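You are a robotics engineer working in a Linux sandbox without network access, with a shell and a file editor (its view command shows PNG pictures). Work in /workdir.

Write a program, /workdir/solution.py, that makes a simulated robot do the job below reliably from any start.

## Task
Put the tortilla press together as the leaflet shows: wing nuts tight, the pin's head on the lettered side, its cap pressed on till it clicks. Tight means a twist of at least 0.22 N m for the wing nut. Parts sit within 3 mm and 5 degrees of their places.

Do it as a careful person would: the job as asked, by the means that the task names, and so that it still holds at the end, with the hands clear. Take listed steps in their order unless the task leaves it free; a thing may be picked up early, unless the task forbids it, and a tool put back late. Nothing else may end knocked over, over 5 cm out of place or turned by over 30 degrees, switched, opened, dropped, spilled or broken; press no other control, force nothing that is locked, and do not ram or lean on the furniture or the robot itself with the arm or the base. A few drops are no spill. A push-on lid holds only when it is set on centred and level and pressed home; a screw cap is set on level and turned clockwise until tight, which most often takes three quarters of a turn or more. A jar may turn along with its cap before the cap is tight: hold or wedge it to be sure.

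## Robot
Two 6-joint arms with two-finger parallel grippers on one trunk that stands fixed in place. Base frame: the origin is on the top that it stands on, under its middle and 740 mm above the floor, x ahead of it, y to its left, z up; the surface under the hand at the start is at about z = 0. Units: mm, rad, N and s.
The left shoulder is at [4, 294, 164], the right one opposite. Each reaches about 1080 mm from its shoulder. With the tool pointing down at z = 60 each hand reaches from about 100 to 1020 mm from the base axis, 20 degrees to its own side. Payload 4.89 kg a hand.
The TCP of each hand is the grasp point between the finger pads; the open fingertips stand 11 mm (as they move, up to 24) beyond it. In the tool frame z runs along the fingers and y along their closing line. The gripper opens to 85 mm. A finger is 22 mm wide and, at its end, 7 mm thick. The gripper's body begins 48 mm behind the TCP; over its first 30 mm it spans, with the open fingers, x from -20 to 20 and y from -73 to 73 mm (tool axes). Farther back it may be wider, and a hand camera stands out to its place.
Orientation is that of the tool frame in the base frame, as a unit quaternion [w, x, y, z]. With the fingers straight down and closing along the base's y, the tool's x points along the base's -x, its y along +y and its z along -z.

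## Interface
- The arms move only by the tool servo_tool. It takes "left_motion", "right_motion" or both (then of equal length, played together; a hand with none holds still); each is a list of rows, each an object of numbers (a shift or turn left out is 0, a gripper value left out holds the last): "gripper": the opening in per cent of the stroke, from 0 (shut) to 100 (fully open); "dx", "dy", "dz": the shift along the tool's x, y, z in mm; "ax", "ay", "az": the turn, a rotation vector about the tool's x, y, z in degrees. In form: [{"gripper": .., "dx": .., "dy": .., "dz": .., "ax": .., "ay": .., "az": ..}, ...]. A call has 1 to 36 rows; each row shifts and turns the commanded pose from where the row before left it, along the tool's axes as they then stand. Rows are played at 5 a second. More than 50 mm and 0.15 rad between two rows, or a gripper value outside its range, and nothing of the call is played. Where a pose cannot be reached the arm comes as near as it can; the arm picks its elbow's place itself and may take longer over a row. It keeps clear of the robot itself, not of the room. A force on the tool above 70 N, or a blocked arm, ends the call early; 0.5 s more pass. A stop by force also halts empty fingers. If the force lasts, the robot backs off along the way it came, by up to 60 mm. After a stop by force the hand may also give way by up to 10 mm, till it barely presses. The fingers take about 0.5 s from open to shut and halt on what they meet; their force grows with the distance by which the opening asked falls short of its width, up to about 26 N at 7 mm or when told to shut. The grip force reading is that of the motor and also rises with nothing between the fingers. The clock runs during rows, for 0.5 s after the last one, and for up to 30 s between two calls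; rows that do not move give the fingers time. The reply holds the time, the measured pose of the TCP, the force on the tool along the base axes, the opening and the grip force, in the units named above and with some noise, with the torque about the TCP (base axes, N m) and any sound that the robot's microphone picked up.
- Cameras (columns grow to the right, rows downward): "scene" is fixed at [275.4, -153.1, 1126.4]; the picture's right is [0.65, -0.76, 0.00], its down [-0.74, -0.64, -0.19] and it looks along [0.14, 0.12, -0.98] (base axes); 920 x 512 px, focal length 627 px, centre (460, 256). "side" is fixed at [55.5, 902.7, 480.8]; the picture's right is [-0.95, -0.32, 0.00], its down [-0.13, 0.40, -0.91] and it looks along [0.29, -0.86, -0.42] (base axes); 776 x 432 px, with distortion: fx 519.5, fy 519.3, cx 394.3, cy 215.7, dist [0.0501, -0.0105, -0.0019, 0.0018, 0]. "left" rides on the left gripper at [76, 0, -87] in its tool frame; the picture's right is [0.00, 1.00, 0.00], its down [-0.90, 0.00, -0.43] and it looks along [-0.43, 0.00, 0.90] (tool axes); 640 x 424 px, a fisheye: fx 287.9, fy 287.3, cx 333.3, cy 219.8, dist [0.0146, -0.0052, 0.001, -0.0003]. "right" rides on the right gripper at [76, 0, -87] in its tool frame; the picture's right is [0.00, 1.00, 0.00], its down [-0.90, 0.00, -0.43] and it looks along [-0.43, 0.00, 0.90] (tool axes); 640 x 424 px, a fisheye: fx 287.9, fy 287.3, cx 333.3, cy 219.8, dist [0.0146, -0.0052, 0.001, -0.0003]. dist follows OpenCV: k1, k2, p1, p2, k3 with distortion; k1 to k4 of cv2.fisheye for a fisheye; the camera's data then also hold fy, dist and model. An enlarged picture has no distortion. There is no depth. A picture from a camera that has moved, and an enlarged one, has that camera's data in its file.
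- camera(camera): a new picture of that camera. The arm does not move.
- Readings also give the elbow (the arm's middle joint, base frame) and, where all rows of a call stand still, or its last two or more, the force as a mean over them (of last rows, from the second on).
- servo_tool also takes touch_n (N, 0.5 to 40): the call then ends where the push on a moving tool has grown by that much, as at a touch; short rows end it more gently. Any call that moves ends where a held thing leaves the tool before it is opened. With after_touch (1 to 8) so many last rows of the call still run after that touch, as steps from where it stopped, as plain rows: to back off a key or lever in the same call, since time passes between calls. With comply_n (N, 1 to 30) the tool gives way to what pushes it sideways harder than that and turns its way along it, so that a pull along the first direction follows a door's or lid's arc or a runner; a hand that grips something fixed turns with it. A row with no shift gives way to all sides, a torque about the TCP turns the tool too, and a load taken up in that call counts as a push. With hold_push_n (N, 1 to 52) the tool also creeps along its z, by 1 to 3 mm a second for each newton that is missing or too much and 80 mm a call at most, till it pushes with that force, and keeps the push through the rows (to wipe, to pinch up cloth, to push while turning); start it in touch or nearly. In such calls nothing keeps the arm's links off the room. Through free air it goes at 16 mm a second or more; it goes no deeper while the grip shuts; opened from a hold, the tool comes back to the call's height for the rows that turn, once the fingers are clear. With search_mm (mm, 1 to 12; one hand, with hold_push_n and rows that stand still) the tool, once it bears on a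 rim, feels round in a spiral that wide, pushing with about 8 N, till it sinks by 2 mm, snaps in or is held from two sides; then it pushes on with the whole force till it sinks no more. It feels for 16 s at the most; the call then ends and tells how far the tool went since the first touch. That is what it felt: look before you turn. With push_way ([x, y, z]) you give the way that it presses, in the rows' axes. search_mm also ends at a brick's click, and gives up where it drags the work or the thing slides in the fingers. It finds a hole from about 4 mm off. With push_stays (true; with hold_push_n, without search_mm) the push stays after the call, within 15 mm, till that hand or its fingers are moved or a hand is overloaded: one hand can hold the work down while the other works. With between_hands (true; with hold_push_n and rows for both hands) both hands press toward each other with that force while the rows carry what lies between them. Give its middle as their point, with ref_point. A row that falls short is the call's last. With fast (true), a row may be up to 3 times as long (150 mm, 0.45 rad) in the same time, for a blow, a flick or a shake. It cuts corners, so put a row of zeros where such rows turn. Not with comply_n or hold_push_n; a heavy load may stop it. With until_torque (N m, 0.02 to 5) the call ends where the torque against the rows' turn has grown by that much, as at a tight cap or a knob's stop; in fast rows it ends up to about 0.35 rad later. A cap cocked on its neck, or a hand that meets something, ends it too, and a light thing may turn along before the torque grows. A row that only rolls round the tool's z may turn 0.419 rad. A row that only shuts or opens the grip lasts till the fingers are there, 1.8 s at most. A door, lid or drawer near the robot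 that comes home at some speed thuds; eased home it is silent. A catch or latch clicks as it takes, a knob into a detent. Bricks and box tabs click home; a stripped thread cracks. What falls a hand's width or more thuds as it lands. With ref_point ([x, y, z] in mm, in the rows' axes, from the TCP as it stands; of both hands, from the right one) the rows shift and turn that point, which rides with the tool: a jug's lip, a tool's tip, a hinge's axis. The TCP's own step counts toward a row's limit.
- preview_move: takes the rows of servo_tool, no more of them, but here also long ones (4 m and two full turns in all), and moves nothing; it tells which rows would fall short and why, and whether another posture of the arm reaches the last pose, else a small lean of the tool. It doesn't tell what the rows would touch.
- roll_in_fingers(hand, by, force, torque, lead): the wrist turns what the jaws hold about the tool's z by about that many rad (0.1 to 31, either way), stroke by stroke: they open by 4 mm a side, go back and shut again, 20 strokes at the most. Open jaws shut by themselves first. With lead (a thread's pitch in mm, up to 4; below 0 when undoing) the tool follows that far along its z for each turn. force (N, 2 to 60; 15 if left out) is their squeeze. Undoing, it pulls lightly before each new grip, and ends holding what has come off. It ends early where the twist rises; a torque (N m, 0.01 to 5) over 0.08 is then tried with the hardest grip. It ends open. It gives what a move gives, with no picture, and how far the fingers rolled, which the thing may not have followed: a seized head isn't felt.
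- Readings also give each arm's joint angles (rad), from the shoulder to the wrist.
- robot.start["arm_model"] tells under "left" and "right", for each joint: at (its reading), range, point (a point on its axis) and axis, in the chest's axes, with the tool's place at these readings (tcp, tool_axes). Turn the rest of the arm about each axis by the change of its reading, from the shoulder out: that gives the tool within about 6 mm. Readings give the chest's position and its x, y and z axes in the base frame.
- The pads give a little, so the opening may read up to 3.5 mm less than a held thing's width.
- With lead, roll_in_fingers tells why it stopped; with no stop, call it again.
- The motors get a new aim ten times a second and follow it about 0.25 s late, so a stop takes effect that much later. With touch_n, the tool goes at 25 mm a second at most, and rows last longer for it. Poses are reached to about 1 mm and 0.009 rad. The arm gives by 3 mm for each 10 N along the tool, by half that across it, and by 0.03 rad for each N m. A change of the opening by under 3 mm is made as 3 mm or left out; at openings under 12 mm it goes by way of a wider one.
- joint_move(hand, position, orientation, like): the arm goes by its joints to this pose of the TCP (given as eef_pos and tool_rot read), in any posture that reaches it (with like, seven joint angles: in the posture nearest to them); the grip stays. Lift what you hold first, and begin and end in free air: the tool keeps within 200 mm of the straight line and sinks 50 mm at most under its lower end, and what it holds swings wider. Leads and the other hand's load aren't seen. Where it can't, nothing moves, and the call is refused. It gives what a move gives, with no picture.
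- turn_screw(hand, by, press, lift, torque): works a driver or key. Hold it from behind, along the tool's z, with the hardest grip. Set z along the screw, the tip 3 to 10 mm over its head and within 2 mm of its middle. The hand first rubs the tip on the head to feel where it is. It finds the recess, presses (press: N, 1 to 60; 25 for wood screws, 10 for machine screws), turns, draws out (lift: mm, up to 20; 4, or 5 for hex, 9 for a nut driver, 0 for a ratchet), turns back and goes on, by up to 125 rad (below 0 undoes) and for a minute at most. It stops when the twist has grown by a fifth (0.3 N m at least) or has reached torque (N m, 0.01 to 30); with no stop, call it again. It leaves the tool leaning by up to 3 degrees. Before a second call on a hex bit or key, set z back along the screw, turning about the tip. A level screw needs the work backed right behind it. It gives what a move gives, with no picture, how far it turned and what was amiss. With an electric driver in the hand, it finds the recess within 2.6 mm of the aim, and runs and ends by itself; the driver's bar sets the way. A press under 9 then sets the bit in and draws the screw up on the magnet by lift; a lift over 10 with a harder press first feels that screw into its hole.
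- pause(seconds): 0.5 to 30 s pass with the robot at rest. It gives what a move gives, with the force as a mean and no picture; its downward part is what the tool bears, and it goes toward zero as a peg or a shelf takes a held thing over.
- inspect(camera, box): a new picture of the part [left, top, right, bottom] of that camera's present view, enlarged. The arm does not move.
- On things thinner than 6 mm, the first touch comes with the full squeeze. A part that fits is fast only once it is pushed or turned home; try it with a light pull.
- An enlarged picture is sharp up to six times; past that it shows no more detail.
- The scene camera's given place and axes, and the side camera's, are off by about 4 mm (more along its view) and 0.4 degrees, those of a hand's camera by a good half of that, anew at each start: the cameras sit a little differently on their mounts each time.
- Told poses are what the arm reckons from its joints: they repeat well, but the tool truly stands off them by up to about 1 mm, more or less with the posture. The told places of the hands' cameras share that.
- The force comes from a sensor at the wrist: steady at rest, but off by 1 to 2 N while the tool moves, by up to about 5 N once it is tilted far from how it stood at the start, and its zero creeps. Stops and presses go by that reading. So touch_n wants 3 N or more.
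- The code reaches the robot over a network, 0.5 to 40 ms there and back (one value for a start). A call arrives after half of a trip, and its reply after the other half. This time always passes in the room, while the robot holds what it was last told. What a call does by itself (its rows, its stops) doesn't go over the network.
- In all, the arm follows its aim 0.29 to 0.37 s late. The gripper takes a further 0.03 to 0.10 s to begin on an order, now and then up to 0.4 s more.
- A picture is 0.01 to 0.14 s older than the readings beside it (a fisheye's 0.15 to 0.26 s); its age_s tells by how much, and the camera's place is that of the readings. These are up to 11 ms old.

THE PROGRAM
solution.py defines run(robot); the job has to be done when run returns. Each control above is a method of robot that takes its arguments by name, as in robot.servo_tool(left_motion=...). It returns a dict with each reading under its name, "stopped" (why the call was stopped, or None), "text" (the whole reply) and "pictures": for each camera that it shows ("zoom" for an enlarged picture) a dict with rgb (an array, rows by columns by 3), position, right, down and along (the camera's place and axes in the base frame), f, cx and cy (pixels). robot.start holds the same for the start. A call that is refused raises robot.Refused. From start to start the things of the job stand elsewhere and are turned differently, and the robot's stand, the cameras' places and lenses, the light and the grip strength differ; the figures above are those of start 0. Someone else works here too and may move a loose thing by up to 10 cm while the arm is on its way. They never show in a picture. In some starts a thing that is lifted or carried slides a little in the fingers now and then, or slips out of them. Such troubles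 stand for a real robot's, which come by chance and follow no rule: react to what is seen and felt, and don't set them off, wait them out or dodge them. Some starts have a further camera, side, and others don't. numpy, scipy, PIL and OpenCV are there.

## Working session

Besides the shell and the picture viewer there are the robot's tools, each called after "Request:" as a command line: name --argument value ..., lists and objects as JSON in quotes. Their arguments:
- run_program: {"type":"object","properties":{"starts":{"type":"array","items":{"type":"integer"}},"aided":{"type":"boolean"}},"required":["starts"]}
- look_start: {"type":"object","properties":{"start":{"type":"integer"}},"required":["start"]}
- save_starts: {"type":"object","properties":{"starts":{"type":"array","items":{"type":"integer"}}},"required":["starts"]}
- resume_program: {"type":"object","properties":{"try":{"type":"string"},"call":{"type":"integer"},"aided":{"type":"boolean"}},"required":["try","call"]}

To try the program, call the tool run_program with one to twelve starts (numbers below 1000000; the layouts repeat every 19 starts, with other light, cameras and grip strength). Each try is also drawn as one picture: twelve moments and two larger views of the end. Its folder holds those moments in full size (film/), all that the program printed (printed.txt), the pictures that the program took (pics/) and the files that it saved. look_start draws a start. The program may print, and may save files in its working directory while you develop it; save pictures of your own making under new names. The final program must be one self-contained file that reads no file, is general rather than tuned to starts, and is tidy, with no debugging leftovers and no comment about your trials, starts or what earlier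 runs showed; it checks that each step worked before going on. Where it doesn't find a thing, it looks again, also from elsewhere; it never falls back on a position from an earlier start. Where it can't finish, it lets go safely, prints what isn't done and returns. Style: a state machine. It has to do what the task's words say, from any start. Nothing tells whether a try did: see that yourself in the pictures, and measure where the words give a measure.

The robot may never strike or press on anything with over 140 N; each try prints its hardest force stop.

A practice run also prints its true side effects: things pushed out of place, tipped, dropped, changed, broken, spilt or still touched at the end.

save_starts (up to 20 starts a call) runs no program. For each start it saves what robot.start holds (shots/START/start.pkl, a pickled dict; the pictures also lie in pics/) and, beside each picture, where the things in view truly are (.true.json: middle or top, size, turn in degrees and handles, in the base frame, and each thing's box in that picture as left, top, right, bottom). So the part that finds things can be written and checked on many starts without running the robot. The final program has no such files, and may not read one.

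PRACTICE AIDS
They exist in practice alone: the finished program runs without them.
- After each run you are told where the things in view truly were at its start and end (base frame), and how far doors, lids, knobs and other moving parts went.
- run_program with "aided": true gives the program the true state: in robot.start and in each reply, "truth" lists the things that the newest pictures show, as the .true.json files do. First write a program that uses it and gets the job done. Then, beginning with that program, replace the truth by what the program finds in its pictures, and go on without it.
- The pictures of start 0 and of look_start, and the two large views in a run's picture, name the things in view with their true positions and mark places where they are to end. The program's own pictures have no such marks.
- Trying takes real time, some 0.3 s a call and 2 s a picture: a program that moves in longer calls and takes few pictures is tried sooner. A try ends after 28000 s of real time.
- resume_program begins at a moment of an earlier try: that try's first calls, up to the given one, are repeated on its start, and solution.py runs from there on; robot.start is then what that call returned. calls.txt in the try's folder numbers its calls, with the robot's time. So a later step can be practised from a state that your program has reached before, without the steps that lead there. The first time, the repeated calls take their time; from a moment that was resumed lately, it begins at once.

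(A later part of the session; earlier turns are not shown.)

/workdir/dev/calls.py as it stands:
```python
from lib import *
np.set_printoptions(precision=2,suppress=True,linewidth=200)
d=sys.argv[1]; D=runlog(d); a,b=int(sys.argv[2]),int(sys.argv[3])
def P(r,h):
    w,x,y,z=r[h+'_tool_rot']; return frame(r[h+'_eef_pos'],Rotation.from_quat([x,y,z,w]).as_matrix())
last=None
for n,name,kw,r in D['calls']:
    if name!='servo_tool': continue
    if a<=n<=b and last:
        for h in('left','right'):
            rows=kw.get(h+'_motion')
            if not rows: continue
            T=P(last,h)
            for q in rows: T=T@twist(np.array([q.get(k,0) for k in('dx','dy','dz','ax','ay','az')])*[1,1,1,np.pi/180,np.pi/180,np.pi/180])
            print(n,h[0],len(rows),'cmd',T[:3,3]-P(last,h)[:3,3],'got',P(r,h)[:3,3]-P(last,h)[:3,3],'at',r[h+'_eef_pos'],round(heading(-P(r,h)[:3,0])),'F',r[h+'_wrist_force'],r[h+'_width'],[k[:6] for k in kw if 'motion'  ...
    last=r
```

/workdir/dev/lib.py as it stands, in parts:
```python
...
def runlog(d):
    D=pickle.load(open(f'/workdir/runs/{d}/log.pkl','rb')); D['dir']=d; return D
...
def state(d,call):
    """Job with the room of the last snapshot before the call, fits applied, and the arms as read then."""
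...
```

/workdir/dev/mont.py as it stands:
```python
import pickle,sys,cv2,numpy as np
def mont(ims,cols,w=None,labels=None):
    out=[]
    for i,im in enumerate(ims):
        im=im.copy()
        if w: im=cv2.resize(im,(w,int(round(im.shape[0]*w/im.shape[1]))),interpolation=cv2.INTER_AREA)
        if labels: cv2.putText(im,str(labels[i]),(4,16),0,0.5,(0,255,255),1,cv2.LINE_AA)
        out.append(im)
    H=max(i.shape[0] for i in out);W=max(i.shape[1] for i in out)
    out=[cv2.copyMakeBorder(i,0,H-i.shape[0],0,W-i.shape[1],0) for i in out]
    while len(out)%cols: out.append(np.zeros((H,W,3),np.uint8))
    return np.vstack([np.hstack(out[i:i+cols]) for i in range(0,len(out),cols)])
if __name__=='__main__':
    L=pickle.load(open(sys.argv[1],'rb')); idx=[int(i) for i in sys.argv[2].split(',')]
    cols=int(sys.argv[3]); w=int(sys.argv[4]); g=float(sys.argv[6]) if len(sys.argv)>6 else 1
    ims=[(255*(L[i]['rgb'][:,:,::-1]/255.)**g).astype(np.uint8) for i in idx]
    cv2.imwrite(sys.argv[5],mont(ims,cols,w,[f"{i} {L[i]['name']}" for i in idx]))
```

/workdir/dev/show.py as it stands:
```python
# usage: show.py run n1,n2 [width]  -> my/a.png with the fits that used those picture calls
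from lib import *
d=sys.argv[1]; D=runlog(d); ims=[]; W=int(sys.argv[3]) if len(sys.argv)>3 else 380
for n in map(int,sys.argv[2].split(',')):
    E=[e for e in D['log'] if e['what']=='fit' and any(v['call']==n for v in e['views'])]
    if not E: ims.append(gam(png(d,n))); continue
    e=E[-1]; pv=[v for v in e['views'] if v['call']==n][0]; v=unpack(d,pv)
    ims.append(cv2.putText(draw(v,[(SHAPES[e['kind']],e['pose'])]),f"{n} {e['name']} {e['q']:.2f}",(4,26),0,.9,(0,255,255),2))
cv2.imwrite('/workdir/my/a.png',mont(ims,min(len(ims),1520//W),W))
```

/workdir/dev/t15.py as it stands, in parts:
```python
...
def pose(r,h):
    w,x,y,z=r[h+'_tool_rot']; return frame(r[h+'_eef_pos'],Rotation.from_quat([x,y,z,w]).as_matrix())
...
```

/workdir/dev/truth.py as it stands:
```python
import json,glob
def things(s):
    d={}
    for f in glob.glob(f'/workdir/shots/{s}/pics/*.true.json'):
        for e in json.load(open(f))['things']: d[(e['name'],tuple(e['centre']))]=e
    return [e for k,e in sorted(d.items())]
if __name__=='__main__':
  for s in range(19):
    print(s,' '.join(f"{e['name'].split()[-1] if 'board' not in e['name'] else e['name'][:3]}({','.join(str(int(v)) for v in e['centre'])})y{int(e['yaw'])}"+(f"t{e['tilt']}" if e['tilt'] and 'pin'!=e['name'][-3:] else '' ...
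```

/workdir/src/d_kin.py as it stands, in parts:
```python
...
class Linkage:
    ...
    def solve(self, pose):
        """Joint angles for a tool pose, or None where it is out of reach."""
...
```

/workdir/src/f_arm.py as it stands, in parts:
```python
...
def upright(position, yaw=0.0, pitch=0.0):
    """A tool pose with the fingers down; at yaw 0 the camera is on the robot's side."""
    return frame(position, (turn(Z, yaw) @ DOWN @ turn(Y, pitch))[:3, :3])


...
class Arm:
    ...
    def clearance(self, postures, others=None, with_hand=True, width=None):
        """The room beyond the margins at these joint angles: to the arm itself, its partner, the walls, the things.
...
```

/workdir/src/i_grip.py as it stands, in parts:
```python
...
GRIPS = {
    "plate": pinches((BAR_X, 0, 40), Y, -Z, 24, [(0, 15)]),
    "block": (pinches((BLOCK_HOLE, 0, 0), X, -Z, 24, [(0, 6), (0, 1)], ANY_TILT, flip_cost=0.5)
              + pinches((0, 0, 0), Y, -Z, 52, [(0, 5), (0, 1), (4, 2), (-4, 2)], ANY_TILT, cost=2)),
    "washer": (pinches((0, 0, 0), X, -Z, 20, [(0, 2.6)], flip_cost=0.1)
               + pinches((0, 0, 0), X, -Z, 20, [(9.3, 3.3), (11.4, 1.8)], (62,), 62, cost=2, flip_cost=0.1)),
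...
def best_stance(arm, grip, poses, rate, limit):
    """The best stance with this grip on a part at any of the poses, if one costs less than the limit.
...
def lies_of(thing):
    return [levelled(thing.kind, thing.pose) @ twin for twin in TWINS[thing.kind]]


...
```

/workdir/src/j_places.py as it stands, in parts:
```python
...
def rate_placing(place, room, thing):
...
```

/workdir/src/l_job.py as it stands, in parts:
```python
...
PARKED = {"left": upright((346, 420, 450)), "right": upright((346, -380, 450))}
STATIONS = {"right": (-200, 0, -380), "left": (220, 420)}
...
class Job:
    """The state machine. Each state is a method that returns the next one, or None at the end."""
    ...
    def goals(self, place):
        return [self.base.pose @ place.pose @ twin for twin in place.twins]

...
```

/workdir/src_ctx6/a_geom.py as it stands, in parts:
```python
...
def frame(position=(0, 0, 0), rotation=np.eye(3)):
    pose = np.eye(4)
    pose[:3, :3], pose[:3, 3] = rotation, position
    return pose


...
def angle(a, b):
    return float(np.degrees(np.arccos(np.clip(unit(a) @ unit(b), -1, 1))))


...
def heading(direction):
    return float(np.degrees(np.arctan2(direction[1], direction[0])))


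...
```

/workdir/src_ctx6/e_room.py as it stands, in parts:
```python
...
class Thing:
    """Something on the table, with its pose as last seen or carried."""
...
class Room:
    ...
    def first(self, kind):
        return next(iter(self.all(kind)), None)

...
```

```bash
cd /workdir/dev && sed -n 60,112p ../runs/032_start21/trace.txt | cut -c1-230; python3 show.py 032_start21 211,213,227,229,259,261,284,286
```

```text
   measure_hold block q=0.95 moved [-0.   0.1 -0.   0.1 -0.4 -0.2] pics [129] 
   locate_base base q=0.90 moved [-0.  -0.1  0.2 -0.   0.  -0. ] pics [116, 118, 130] 
insert call 130 t=216 cpu=35 mem=296 
   [133] row 29 (right hand): the force on the tool changed by as mu 
short 0.31950129787010706
let_go call 134 t=228 cpu=35 mem=296 
verify call 136 t=231 cpu=35 mem=296 
   locate_base base q=0.78 moved [ 0.4  0.3  0.5  0.   0.  -0. ] pics [139, 141] 
   best_fit block q=0.94 moved [-0.5 -0.1  0.   0.6 -0.1  0.5] pics [139, 141] 
   share 0.94
verify bearing block on the lettered side 0.5 0.8 [-0.46 -0.12  0.03]
tick_off call 141 t=236 cpu=35 mem=296 
choose call 141 t=236 cpu=35 mem=296 
inspect call 141 t=236 cpu=35 mem=296 washer on the plain side
   examine washer q=0.96 moved [-0.8  0.5 -0.4 -2.2 -5.2  0.1] pics [143, 145] 
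make_plan call 145 t=241 cpu=36 mem=296 
   plan right staging=False w20 g0.0 take 0.8/1deg/o34 put 1.9/0deg
sight_place call 146 t=245 cpu=37 mem=296 
   locate_base base q=0.80 moved [-0.1 -0.3 -1.4  0.  -0.   0. ] pics [148, 150] 
pick call 150 t=251 cpu=37 mem=296 
   confirm washer q=0.94 moved [-0.2  0.   0.  -0.  -0.1  0.1] pics [153] 
   [160] row 10 (right hand): the held thing left the tool; the comm 
setback: the washer slipped out of the fingers
recover call 160 t=273 cpu=37 mem=296 
survey call 160 t=273 cpu=37 mem=296 
    base [370, 71, 55]; plate board [390, 395, 5]; fittings board [367, -245, 11]; leaflet [635, 70, 131]; lever [215, 463, 17]; washer [387, -244, 19]; pin [384, -310, 22]; nut [237, -69, 11]; nut [239, -361, -1]; cap [531, -263,
choose call 172 t=289 cpu=39 mem=320 
inspect call 172 t=289 cpu=39 mem=320 washer on the plain side
   examine washer q=0.90 moved [-0.6  0.4 -0.6 -3.  -6.  -0.6] pics [175, 177] 
   examine pin q=0.76 moved [ 1.  -0.4 -0.4  0.8 -0.6 25. ] pics [179, 181] 
make_plan call 181 t=302 cpu=41 mem=320 
   plan right staging=False w20 g0.0 take 1.0/2deg/o34 put 1.9/0deg
sight_place call 182 t=307 cpu=42 mem=320 
   locate_base base q=0.78 moved [ 0.7  0.3  1.7  0.  -0.  -0.4] pics [184, 186] 
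pick call 186 t=314 cpu=43 mem=320 
   confirm washer q=0.94 moved [ 0.2 -0.2 -0.   0.   0.   0.1] pics [189] 
   measure_hold washer q=0.92 moved [-0.5  0.  -0.  -0.2 -0.2  0. ] pics [196] 
align call 196 t=334 cpu=43 mem=320 
   measure_hold washer q=0.94 moved [-0.1  0.1  0.  -0.1  0.1  0. ] pics [198] 
   locate_base base q=0.78 moved [-0.  -0.  -0.8  0.  -0.  -0. ] pics [184, 186, 199] 
insert call 199 t=338 cpu=43 mem=320 
   [201] row 12 (right hand): the force on the tool changed by as mu 
short 1.8475851612857597
let_go call 202 t=345 cpu=44 mem=320 
verify call 204 t=348 cpu=44 mem=320 
   locate_base base q=0.73 moved [-0.3 -0.5  0.2 -0.  -0.   0. ] pics [207, 209] 
   best_fit washer q=0.95 moved [ 0.2 -0.3 -0.  -0.3  0.5  0.1] pics [207, 209] 
   share 0.95
verify washer on the plain side 0.4 0.6 [ 0.25 -0.29 -0.05]
tick_off call 209 t=353 cpu=44 mem=320 
choose call 209 t=353 cpu=44 mem=320 
inspect call 209 t=353 cpu=44 mem=320 washer on the lettered side
   examine washer q=0.97 moved [  -0.5   -2.6   -0.6    3.7 -168.5  -61.2] pics [211, 213] 
```

View /workdir/my/a.png

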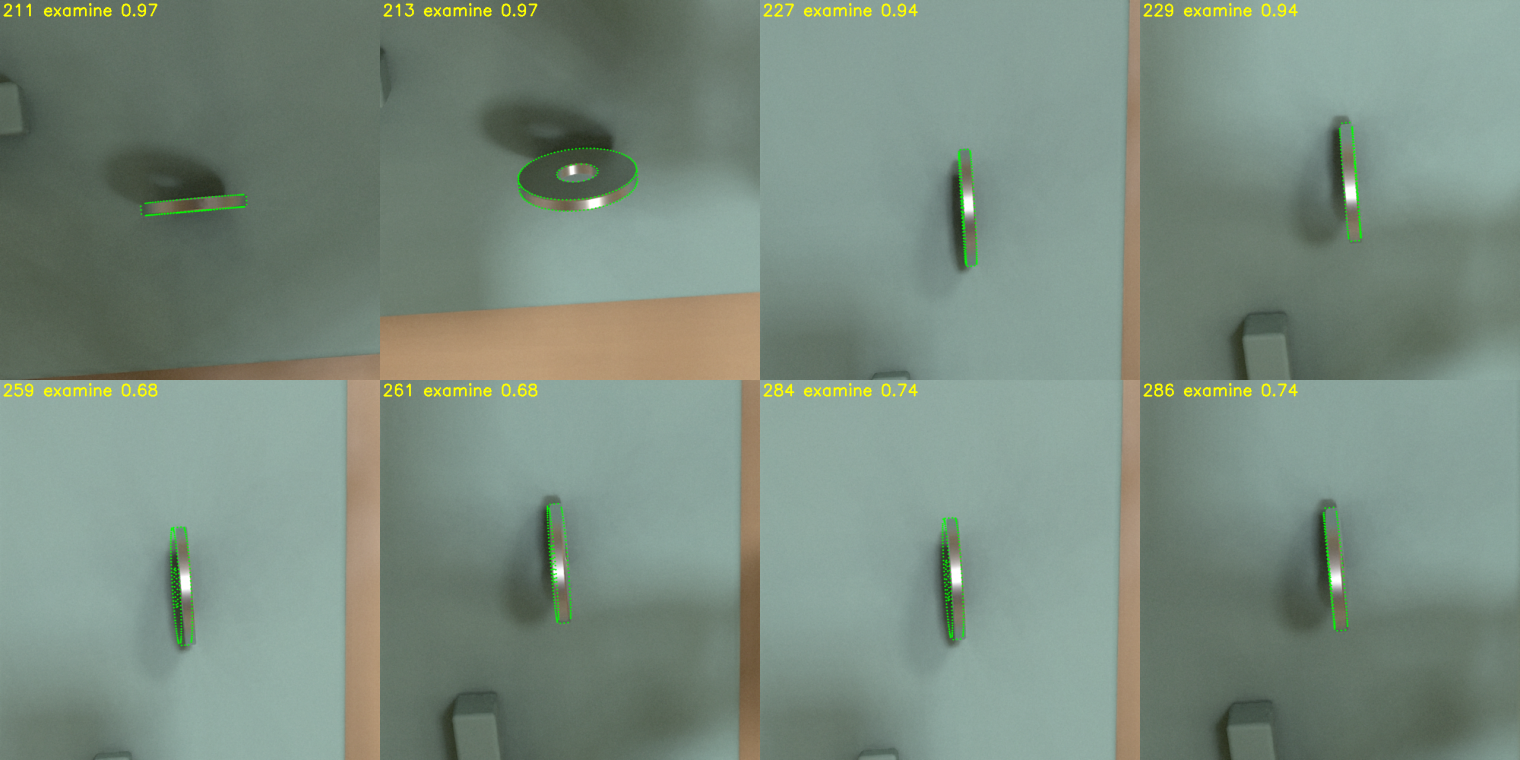

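```bash
cd /workdir/dev && python3 calls.py 032_start21 151 162; python3 - <<'EOF'
from lib import *
D=runlog('032_start21')
for e in D['log']:
    if e['what']=='fit' and e['kind']=='washer' and e['n']>209: print(e['n'],round(e['q'],2),e['pose'][:3,3],e['pose'][:3,2],angle(e['pose'][:3,2],Z))
print([c[3]['text'] for c in D['calls'] if c[0]==160][0][:900])
EOF
```

```text
151 r 2 cmd [0. 0. 0.] got [ 0.   0.1 -0.1] at [413.9, -65.2, 116.4] 90 F [0.0, 0.4, -0.1] 44.4 [] [51.76470588235294] 
152 r 14 cmd [ -31.6  -118.84  -31.  ] got [ -31.3 -119.1  -30.7] at [382.6, -184.3, 85.7] 8 F [-0.2, 0.8, 0.4] 44.4 []  
154 r 2 cmd [0. 0. 0.] got [-0.1  0.   0. ] at [382.5, -184.3, 85.7] 8 F [-0.2, 0.6, 0.3] 34.3 [] [40.0] 
155 r 5 cmd [ -0.39   0.27 -23.28] got [ -0.9   0.6 -23. ] at [381.6, -183.7, 62.7] 8 F [0.1, 0.0, 0.6] 34.3 []  
156 r 7 cmd [ 0.47 -0.26 -0.21] got [ 1.3 -0.4 -0.5] at [382.9, -184.1, 62.2] 8 F [-0.3, 0.2, 0.2] 34.3 []  
157 r 7 cmd [-0.5   0.04  0.16] got [-0.4 -0.1 -0.1] at [382.5, -184.2, 62.1] 8 F [0.1, -0.1, 0.3] 34.3 []  
158 r 16 cmd [  0.     0.   -21.68] got [ -0.3  -0.3 -20.5] at [382.2, -184.5, 41.6] 8 F [-0.1, 0.1, 0.6] 34.3 ['touch_']  
159 r 7 cmd [0. 0. 0.] got [0.  0.  0.2] at [382.2, -184.5, 41.8] 8 F [-0.3, 0.1, 1.6] 19.9 [] [24.11764705882353, 19.764705882352942, 0.0] 
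160 r 10 cmd [-0. -0. 45.] got [ 0.   0.4 44.5] at [382.2, -184.1, 86.3] 8 F [0.0, 0.3, -0.1] 0.0 []  STOP
161 r 2 cmd [0. 0. 0.] got [ 0.   0.  -0.1] at [382.2, -184.1, 86.2] 8 F [0.1, 0.3, -0.1] 85.0 [] [100.0] 
162 r 12 cmd [ 13.8  59.1 363.8] got [ 13.7  58.5 364.2] at [395.9, -125.6, 450.4] 0 F [-0.2, 0.2, 0.2] 85.0 []  
213 0.97 [ 330.38 -169.33   18.58] [-0.08  1.    0.01] 89.55962206604015
229 0.94 [ 330.67 -169.73   18.18] [ 0.08 -1.    0.01] 89.51734099175741
244 0.87 [ 329.77 -169.7    20.44] [ 0.09 -1.    0.  ] 89.72272255738916
261 0.68 [ 330.58 -170.21   18.82] [ 0.06 -0.99  0.09] 84.96754454607608
286 0.74 [ 330.37 -170.31   18.88] [ 0.08 -1.    0.06] 86.70479346885922
302 0.66 [302.41 -72.15  18.17] [0.07 0.99 0.1 ] 84.07664792036567
327 0.9 [ 330.45 -169.77   18.86] [ 0.08 -1.    0.  ] 89.94680072343253
344 0.85 [ 331.45 -169.86   16.76] [ 0.09 -1.    0.01] 89.23988880456785
360 0.77 [ 330.43 -170.37   19.13] [ 0.08 -1.    0.06] 86.80160160378563
375 0.67 [ 328.45 -170.61   20.65] [ 0.07 -0.99  0.08] 85.56675155476253
t: 272.6
left_eef_pos: [345.3, 421.2, 448.4]
left_tool_rot: [-0.003, 0.0, 1.0, -0.003]
left_wrist_force: [1.2, -0.6, -0.6]
left_mean force: [1.17, -0.68, -0.73]
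left_wrist_torque: [0.09, 0.15, 0.0]
left_width: 84.7
left_gripper_force: 0.0
left_joint angles: [-0.497, -0.508, 0.0, 1.67, 1.155, 1.567, -0.497]
left_elbow: [-118.1, 315.0, 534.9]
right_eef_pos: [382.2, -184.1, 86.3]
right_tool_rot: [-0.008, -0.074, 0.997, 0.0]
right_wrist_force: [0.0, 0.3, -0.1]
right_mean force: [-0.36, 0.28, 0.25]
right_wrist_torque: [-0.04, 0.0, -0.01]
right_width: 0.0
right_gripper_force: 25.4
right_joint angles: [0.286, -0.035, 0.0, 2.327, 2.276, 1.567, 0.14]
right_elbow: [44.0, -417.8, 588.8]
right joints allow a turn about the tool's z of: [2.793, -3.142]
chest position: [-0.0, -0.1, 164.1]
chest axes: [[1.0, 0.0, 0.0], [0.0, 1.0, 0.0], [0.0, 0.0, 1.0]]
stopped in row 10 (right hand): the held thing lef
```

```bash
cd /workdir && awk '/inspect.*washer on the lettered/{c++} c==1' runs/032_start27/trace.txt | grep -v "^   \[" | cut -c1-130 | head -48; awk '/inspect.*lever pin/{c=1} c==1' runs/032_start27/trace.txt | grep -v "^choose\|^survey\|^recover\|    base" | cut -c1-130 | head -70
```

```text
inspect call 178 t=299 cpu=39 mem=299 washer on the lettered side
   examine washer q=0.94 moved [   0.8   -1.    -0.5    9.9   -6.1 -133. ] pics [180, 182] 
make_plan call 182 t=304 cpu=39 mem=299 
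   plan right staging=False w20 g0.0 take 1.4/4deg/o34 put 2.4/0deg
sight_place call 183 t=307 cpu=41 mem=299 
   locate_base base q=0.81 moved [-0.  -0.   0.4 -0.  -0.  -0. ] pics [185, 187] 
pick call 187 t=314 cpu=41 mem=299 
   confirm washer q=0.92 moved [-0.2 -0.8  0.  -0.1 -0.1 -0.8] pics [190] 
   measure_hold washer q=0.89 moved [-0.1  0.1 -0.1 -0.  -1.5  0. ] pics [197] 
align call 197 t=334 cpu=42 mem=299 
   measure_hold washer q=0.92 moved [ 0.   0.  -0.1 -0.1 -0.8 -0. ] pics [199] 
   locate_base base q=0.84 moved [-0.   0.  -0.2 -0.  -0.   0. ] pics [185, 187, 200] 
insert call 200 t=339 cpu=42 mem=299 
short 4.914892793879445
short after search 4.715448652100784
back_out call 204 t=351 cpu=43 mem=299 
   locate_base base q=0.80 moved [-0.2 -0.7 -0.3  0.   0.  -0.3] pics [207, 209] 
align call 209 t=358 cpu=43 mem=299 
   measure_hold washer q=0.93 moved [-0.   0.1 -0.1 -0.2 -0.9 -0.1] pics [211] 
   locate_base base q=0.83 moved [ 0.  -0.  -0.1  0.  -0.  -0. ] pics [207, 209, 212] 
insert call 212 t=360 cpu=43 mem=299 
short 5.143611495916706
short after search 5.343468496834369
back_out call 216 t=371 cpu=43 mem=299 
   locate_base base q=0.82 moved [-0.   0.1  0.5 -0.  -0.  -0. ] pics [219, 221] 
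align call 221 t=378 cpu=44 mem=299 
   measure_hold washer q=0.94 moved [-0.   0.  -0.1 -0.3 -0.6 -0.1] pics [223] 
   locate_base base q=0.84 moved [-0.   0.  -0.6 -0.  -0.  -0. ] pics [219, 221, 224] 
insert call 224 t=380 cpu=44 mem=299 
short 5.160427922528221
short after search 5.0607395655143
back_out call 232 t=399 cpu=44 mem=299 
setback: the washer on the lettered side does not go in
recover call 233 t=402 cpu=44 mem=299 
survey call 238 t=415 cpu=44 mem=299 
    base [346, -48, 56]; plate board [339, 274, 5]; fittings board [328, -341, 11]; leaflet [575, -53, 133]; lever [203, 104, 17];
choose call 250 t=432 cpu=46 mem=299 
inspect call 526 t=1022 cpu=69 mem=299 lever pin
   examine pin q=0.76 moved [-0.   0.2 -0.1  0.   0.   1.1] pics [530, 532] 
make_plan call 532 t=1032 cpu=70 mem=299 
   plan right staging=False w22 g3.2 take 7.3/30deg/o29 put 2.2/0deg
sight_place call 533 t=1037 cpu=77 mem=299 
   locate_base base q=0.85 moved [ 0.1  0.8 -0.  -0.   0.   0.3] pics [535, 537] 
pick call 537 t=1056 cpu=77 mem=299 
   confirm pin q=0.92 moved [-0.2 -0.1  1.2 -0.  -0.1 -0. ] pics [540, 541] 
   [548] row 5 (right hand): the held thing left the tool; the comma 
setback: the pin slipped out of the fingers
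inspect call 562 t=1102 cpu=80 mem=299 lever pin
   examine pin q=0.76 moved [ 0.2  0.  -0.5  4.2 -0.2 10.3] pics [565, 567] 
make_plan call 567 t=1110 cpu=81 mem=299 
   plan right staging=False w22 g3.2 take 7.4/30deg/o29 put 2.2/0deg
sight_place call 568 t=1115 cpu=87 mem=299 
   locate_base base q=0.88 moved [-0.2 -0.  -0.1  0.  -0.  -0. ] pics [570, 572] 
pick call 572 t=1133 cpu=88 mem=299 
   confirm pin q=0.93 moved [-0.2 -0.   1.1 -0.  -0.1  0. ] pics [575, 576] 
   [581] row 6 (right hand): the held thing left the tool; the comma 
setback: the pin slipped out of the fingers
inspect call 594 t=1173 cpu=90 mem=299 lever pin
   examine pin q=0.76 moved [-0.   2.5 -0.1  2.1  0.  30.4] pics [596, 598] 
make_plan call 598 t=1180 cpu=92 mem=299 
   plan right staging=False w22 g3.2 take 8.3/30deg/o29 put 2.2/0deg
sight_place call 599 t=1184 cpu=100 mem=299 
   locate_base base q=0.90 moved [-0.1 -0.1  0.3  0.   0.  -0. ] pics [601, 603] 
pick call 603 t=1204 cpu=100 mem=299 
   confirm pin q=0.92 moved [-0.4 -0.1  1.   0.  -0.1 -0. ] pics [606, 607] 
   measure_hold pin q=0.85 moved [ 4.4  0.6  0.1 -0.9  6.2 -0. ] pics [615, 616] 
align call 616 t=1228 cpu=101 mem=299 
   measure_hold pin q=0.93 moved [ 0.7  0.1 -0.1 -0.2  0.9 -0. ] pics [619, 620] 
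   locate_base base q=0.80 moved [ 0.   0.1 -0.  -0.   0.  -0. ] pics [601, 603, 621] 
insert call 621 t=1241 cpu=102 mem=299 
   [629] row 6 (right hand): the force on the tool changed by as muc 
short 74.09322767442193
   [631] row 2 (right hand): the held thing left the tool; the comma 
setback: the pin slipped out of the fingers
inspect call 643 t=1284 cpu=105 mem=341 lever pin
   examine pin q=0.83 moved [ 0.8  5.1 -1.1 -5.9  1.2  9.1] pics [645, 647] 
make_plan call 647 t=1296 cpu=107 mem=341 
   plan right staging=False w22 g1.9 take 0.9/10deg/o36 put 2.5/15deg
sight_place call 648 t=1302 cpu=108 mem=341 
   locate_base base q=0.85 moved [-0.5  2.4 -0.2 -0.  -0.  -0.3] pics [650, 652] 
pick call 652 t=1315 cpu=109 mem=341 
   confirm pin q=0.93 moved [ 0.2 -0.  -0.2  0.   0.  -0. ] pics [655, 656] 
   measure_hold pin q=0.94 moved [-0.4 -0.1  0.3  0.1 -0.2  0. ] pics [662, 663] 
align call 663 t=1330 cpu=109 mem=341 
   measure_hold pin q=0.93 moved [-0.1  0.1  0.  -0.  -0.1 -0. ] pics [665, 666] 
   locate_base base q=0.85 moved [ 0.   0.2  0.2 -0.  -0.  -0.1] pics [650, 652, 667] 
insert call 667 t=1337 cpu=110 mem=341 
short 1.6318283215637688
let_go call 673 t=1357 cpu=110 mem=341 
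verify call 675 t=1361 cpu=110 mem=341 
   locate_base base q=0.78 moved [ 0.4 -0.2 -0.  -0.  -0.  -0. ] pics [678, 680] 
   best_fit pin q=0.95 moved [ 0.8  0.6 -1.2 -0.4  0.6  0.2] pics [678, 680] 
   share 0.95
verify lever pin 1.6 0.7 [-0.23  0.33 -1.23]
tick_off call 680 t=1371 cpu=110 mem=341 
inspect call 680 t=1371 cpu=110 mem=341 pin cap
   examine cap q=0.89 moved [ 0.8 -0.6 -0.5 -0.  -3.7  1.9] pics [682, 684] 
make_plan call 684 t=1376 cpu=111 mem=341 
   plan right staging=False w20 g2.1 take 4.3/59deg/o34 put 4.1/30deg
sight_place call 685 t=1380 cpu=132 mem=341 
   locate_base base q=0.93 moved [-0.6 -0.9 -0.   0.   0.  -0.1] pics [687, 689] 
pick call 689 t=1410 cpu=132 mem=341 
   confirm cap q=0.95 moved [ 0.1  0.7 -0.  -0.1 -0.1  1. ] pics [692] 
   measure_hold cap q=0.96 moved [ 0.1  0.   0.1  1.  -1.2 -0.4] pics [698] 
align call 698 t=1428 cpu=133 mem=341 
   measure_hold cap q=0.96 moved [ 0.1 -0.   0.3 -0.  -1.3  0. ] pics [700] 
   locate_base base q=0.79 moved [ 0.   0.1  0.4  0.  -0.  -0. ] pics [687, 689, 701] 
```

```bash
cd /workdir/dev && cat > t27.py <<'EOF'
from lib import *
D=runlog('032_start33')
class R: start=D['start']; Refused=KeyError
job=Job(R)
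for front,right in((748,-588),(748,-584),(748,-580),(696,-688)):
  job.room.front,job.room.right=front,right
  job.room.things[:]=[Thing('unseen',frame())]
  for a in job.arms: a.pose=PARKED[a.name]; a.joints=a.linkage.solve(a.pose)
  for a in job.arms[1:]:
    for y in STATIONS[a.name]: print(right,a.name,y,a.clearance([a.linkage.solve(upright((346,y,450)))]))
import glob
for d in sorted(glob.glob('/workdir/runs/0[13][289]_start*')):
    try: S=[e['snap'] for e in runlog(os.path.basename(d))['log'] if e['what']=='snap']
    except Exception: continue
    if S: print(d[-11:],S[0]['walls'],end='; ')
EOF
python3 t27.py
```

```text
-588 right -200 [ 57.15 154.3   10.39  98.  ]
-588 right 0 [ 57.97 181.11  53.02  98.  ]
-588 right -380 [ 55.55 115.17   3.    98.  ]
-584 right -200 [ 57.15 154.3    6.39  98.  ]
-584 right 0 [ 57.97 181.11  49.02  98.  ]
-584 right -380 [ 55.55 115.17   3.    98.  ]
-580 right -200 [ 57.15 154.3    2.39  98.  ]
-580 right 0 [ 57.97 181.11  45.02  98.  ]
-580 right -380 [ 55.55 115.17   3.    98.  ]
-688 right -200 [ 57.15 154.3   61.    98.  ]
-688 right 0 [ 57.97 181.11  48.25  98.  ]
-688 right -380 [ 55.55 115.17  61.    98.  ]
/012_start0 (748.0, -588.0); 018_start11 (748.0, -588.0); 018_start12 (696.0, -636.0); /018_start2 (744.0, -584.0); /018_start4 (696.0, -588.0); /018_start5 (748.0, -588.0); /018_start8 (696.0, -684.0); /019_start1 (748.0, -584.0); 019_start10 (748.0, -584.0); 019_start15 (696.0, -632.0); 019_start16 (744.0, -588.0); 019_start17 (752.0, -584.0); /019_start3 (748.0, -684.0); /019_start7 (744.0, -584.0); /019_start9 (696.0, -684.0); 032_start19 (748.0, -588.0); 032_start21 (748.0, -588.0); 032_start27 (696.0, -684.0); 032_start29 (748.0, -588.0); 032_start32 (744.0, -588.0); 032_start36 (748.0, -584.0); 032_start37 (744.0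, -584.0); 
```

```bash
cd /workdir/dev && python3 calls.py 032_start27 200 204; python3 calls.py 032_start27 542 548; cat > t28.py <<'EOF'
from lib import *
job=state('032_start27',532); th=job.room.first('pin'); pl=job.place; print(pl.name,th.middle,th.pose[:3,2])
for t in job.room.things: print(t.kind,t.pose[:3,3],heading(t.pose[:3,0]))
for a in job.arms: a.pose=PARKED[a.name]; a.joints=a.linkage.solve(a.pose)
rate=rate_placing(pl,job.room,th)
for arm in job.arms[1:]:
    for k,grip in enumerate(GRIPS['pin']):
        take=best_stance(arm,grip,lies_of(th),rate_taking,60)
        put=best_stance(arm,grip,job.goals(pl),rate,60)
        if take or put: print(arm.name,k//28,range(-45,46,15)[k%28//4],k%4,'take',take and (round(take.cost,1),round(angle(take.tool[:3,2],-Z)),round(take.tool[2,1],2)),'put',put and round(put.cost,1),end=' | ')
EOF
python3 t28.py;  python3 show.py 032_start27 199,200,211,223,540,615,616,620
```

```text
201 r 5 cmd [  0.54  -0.06 -21.52] got [  0.4  -0.1 -22. ] at [291.6, -184.1, 82.1] 91 F [-0.4, -0.4, 0.5] 18.4 []  
202 r 12 cmd [  0.01  -0.01 -16.02] got [ 0.3 -0.2 -9.6] at [291.9, -184.3, 72.5] 91 F [-0.7, -0.4, 0.5] 18.4 ['touch_']  STOP
203 r 4 cmd [-0.   0.   0.5] got [0. 0. 0.] at [291.9, -184.3, 72.5] 91 F [-0.7, -0.3, 0.6] 18.4 []  
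204 r 2 cmd [0. 0. 0.] got [-1.3  0.1 -0.2] at [290.6, -184.2, 72.3] 91 F [-0.3, -0.6, 0.9] 18.4 ['hold_p', 'search', 'push_w']  STOP
542 r 2 cmd [0. 0. 0.] got [0. 0. 0.] at [296.0, -439.0, 80.4] -180 F [-0.3, -0.1, -1.5] 28.9 [] [34.11764705882353] 
543 r 5 cmd [  0.66  11.02 -19.02] got [  0.   11.2 -18.8] at [296.0, -427.8, 61.6] -180 F [-0.5, -0.7, -0.7] 28.9 []  
544 r 7 cmd [ 0.56 -0.16 -0.16] got [ 1.2 -0.5 -0.6] at [297.2, -428.3, 61.0] -180 F [-0.3, -0.7, -0.7] 28.9 []  
545 r 7 cmd [-0.34  0.22  0.29] got [-0.5  0.2  0. ] at [296.7, -428.1, 61.0] -180 F [-0.3, -0.1, -1.1] 28.9 []  
546 r 16 cmd [ -0.01  10.87 -18.82] got [  0.   10.2 -17.9] at [296.7, -417.9, 43.1] -180 F [-0.1, -0.5, -0.3] 28.9 ['touch_']  
547 r 3 cmd [0. 0. 0.] got [ 0.1 -0.2  0.3] at [296.8, -418.1, 43.4] -180 F [-0.4, -1.1, 0.7] 20.3 [] [0.0] 
548 r 10 cmd [  0.03 -22.5   38.97] got [ 0.  -8.6 15.4] at [296.8, -426.7, 58.8] -180 F [-0.7, 0.0, -1.2] 0.0 []  STOP
lever pin [ 338.97 -404.92   21.82] [ 1.  0. -0.]
base [343.47 -50.62  -0.61] -89.96675126648057
plate [ 343.55 -160.2    22.53] -90.2245353495962
plate board [338.65 274.17   0.  ] -90.18972135562595
fittings board [ 326.93 -339.96    0.15] -89.97951174063586
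leaflet [478.4  -52.28   0.7 ] -0.27832165180936763
lever [343.12  77.29  89.76] -90.12362514780142
washer [ 399.16 -184.96   48.61] -89.59598643029284
block [ 399.57 -171.16   35.52] -90.2520001766158
block [ 288.29 -171.91   36.04] -89.77618095754082
pin [ 293.47 -405.01   21.88] 90.12019209882902
nut [ 399.53 -184.55   49.49] 155.23314513508168
nut [ 287.53 -184.62   49.44] 133.02318216093272
cap [ 167.35 -183.72    1.88] -0.2821112640037642
washer [ 287.59 -185.27   48.81] 90.63386353259203
right 0 -45 0 take (np.float64(4.5), 45, np.float64(0.0)) put None | right 0 -45 1 take (np.float64(4.3), 45, np.float64(0.0)) put None | right 0 -45 2 take (np.float64(4.3), 45, np.float64(0.0)) put None | right 0 -45 3 take (np.float64(6.3), 45, np.float64(0.0)) put None | right 0 -30 0 take (np.float64(3.5), 30, np.float64(0.0)) put None | right 0 -30 1 take (np.float64(3.5), 30, np.float64(0.0)) put None | right 0 -30 2 take (np.float64(3.5), 30, np.float64(0.0)) put None | right 0 -30 3 take (np.float64(4.1), 30, np.float64(0.0)) put None | right 0 -15 0 take (np.float64(2.9), 15, np.float64(0.0)) put None | right 0 -15 1 take (np.float64(2.9), 15, np.float64(0.0)) put None | right 0 -15 2 take (np.float64(2.9), 15, np.float64(0.0)) put None | right 0 -15 3 take (np.float64(3.0), 15, np.float64(0.0)) put None | right 0 0 0 take None put 4.1 | right 0 0 1 take None put 2.2 | right 0 0 2 take (np.float64(7.3), 30, np.float64(-0.5)) put 2.2 | right 0 15 0 take None put 7.1 | right 0 15 1 take None put 2.5 | right 0 15 2 take None put 2.3 | right 0 30 1 take None put 5.1 | right 0 30 2 take None put 4.6 | right 1 0 0 take (np.float64(3.7), 15, np.float64(0.26)) put None | right 1 0 1 take (np.float64(3.4), 15, np.float64(0.26)) put None | right 1 0 2 take (np.float64(3.2), 15, np.float64(0.26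)) put None | right 1 15 0 take (np.float64(2.1), 15, np.float64(-0.0)) put None | right 1 15 1 take (np.float64(2.1), 15, np.float64(-0.0)) put None | right 1 15 2 take (np.float64(2.1), 15, np.float64(-0.0)) put None | right 1 15 3 take (np.float64(1.8), 15, np.float64(-0.0)) put None | right 1 30 0 take (np.float64(3.3), 30, np.float64(-0.0)) put None | right 1 30 1 take (np.float64(3.5), 30, np.float64(-0.0)) put None | right 1 30 2 take (np.float64(2.5), 30, np.float64(-0.0)) put None | right 1 30 3 take (np.float64(2.6), 30, np.float64(-0.0)) put None | right 1 45 3 take (np.float64(4.7), 45, np.float64(-0.0)) put None | 
```

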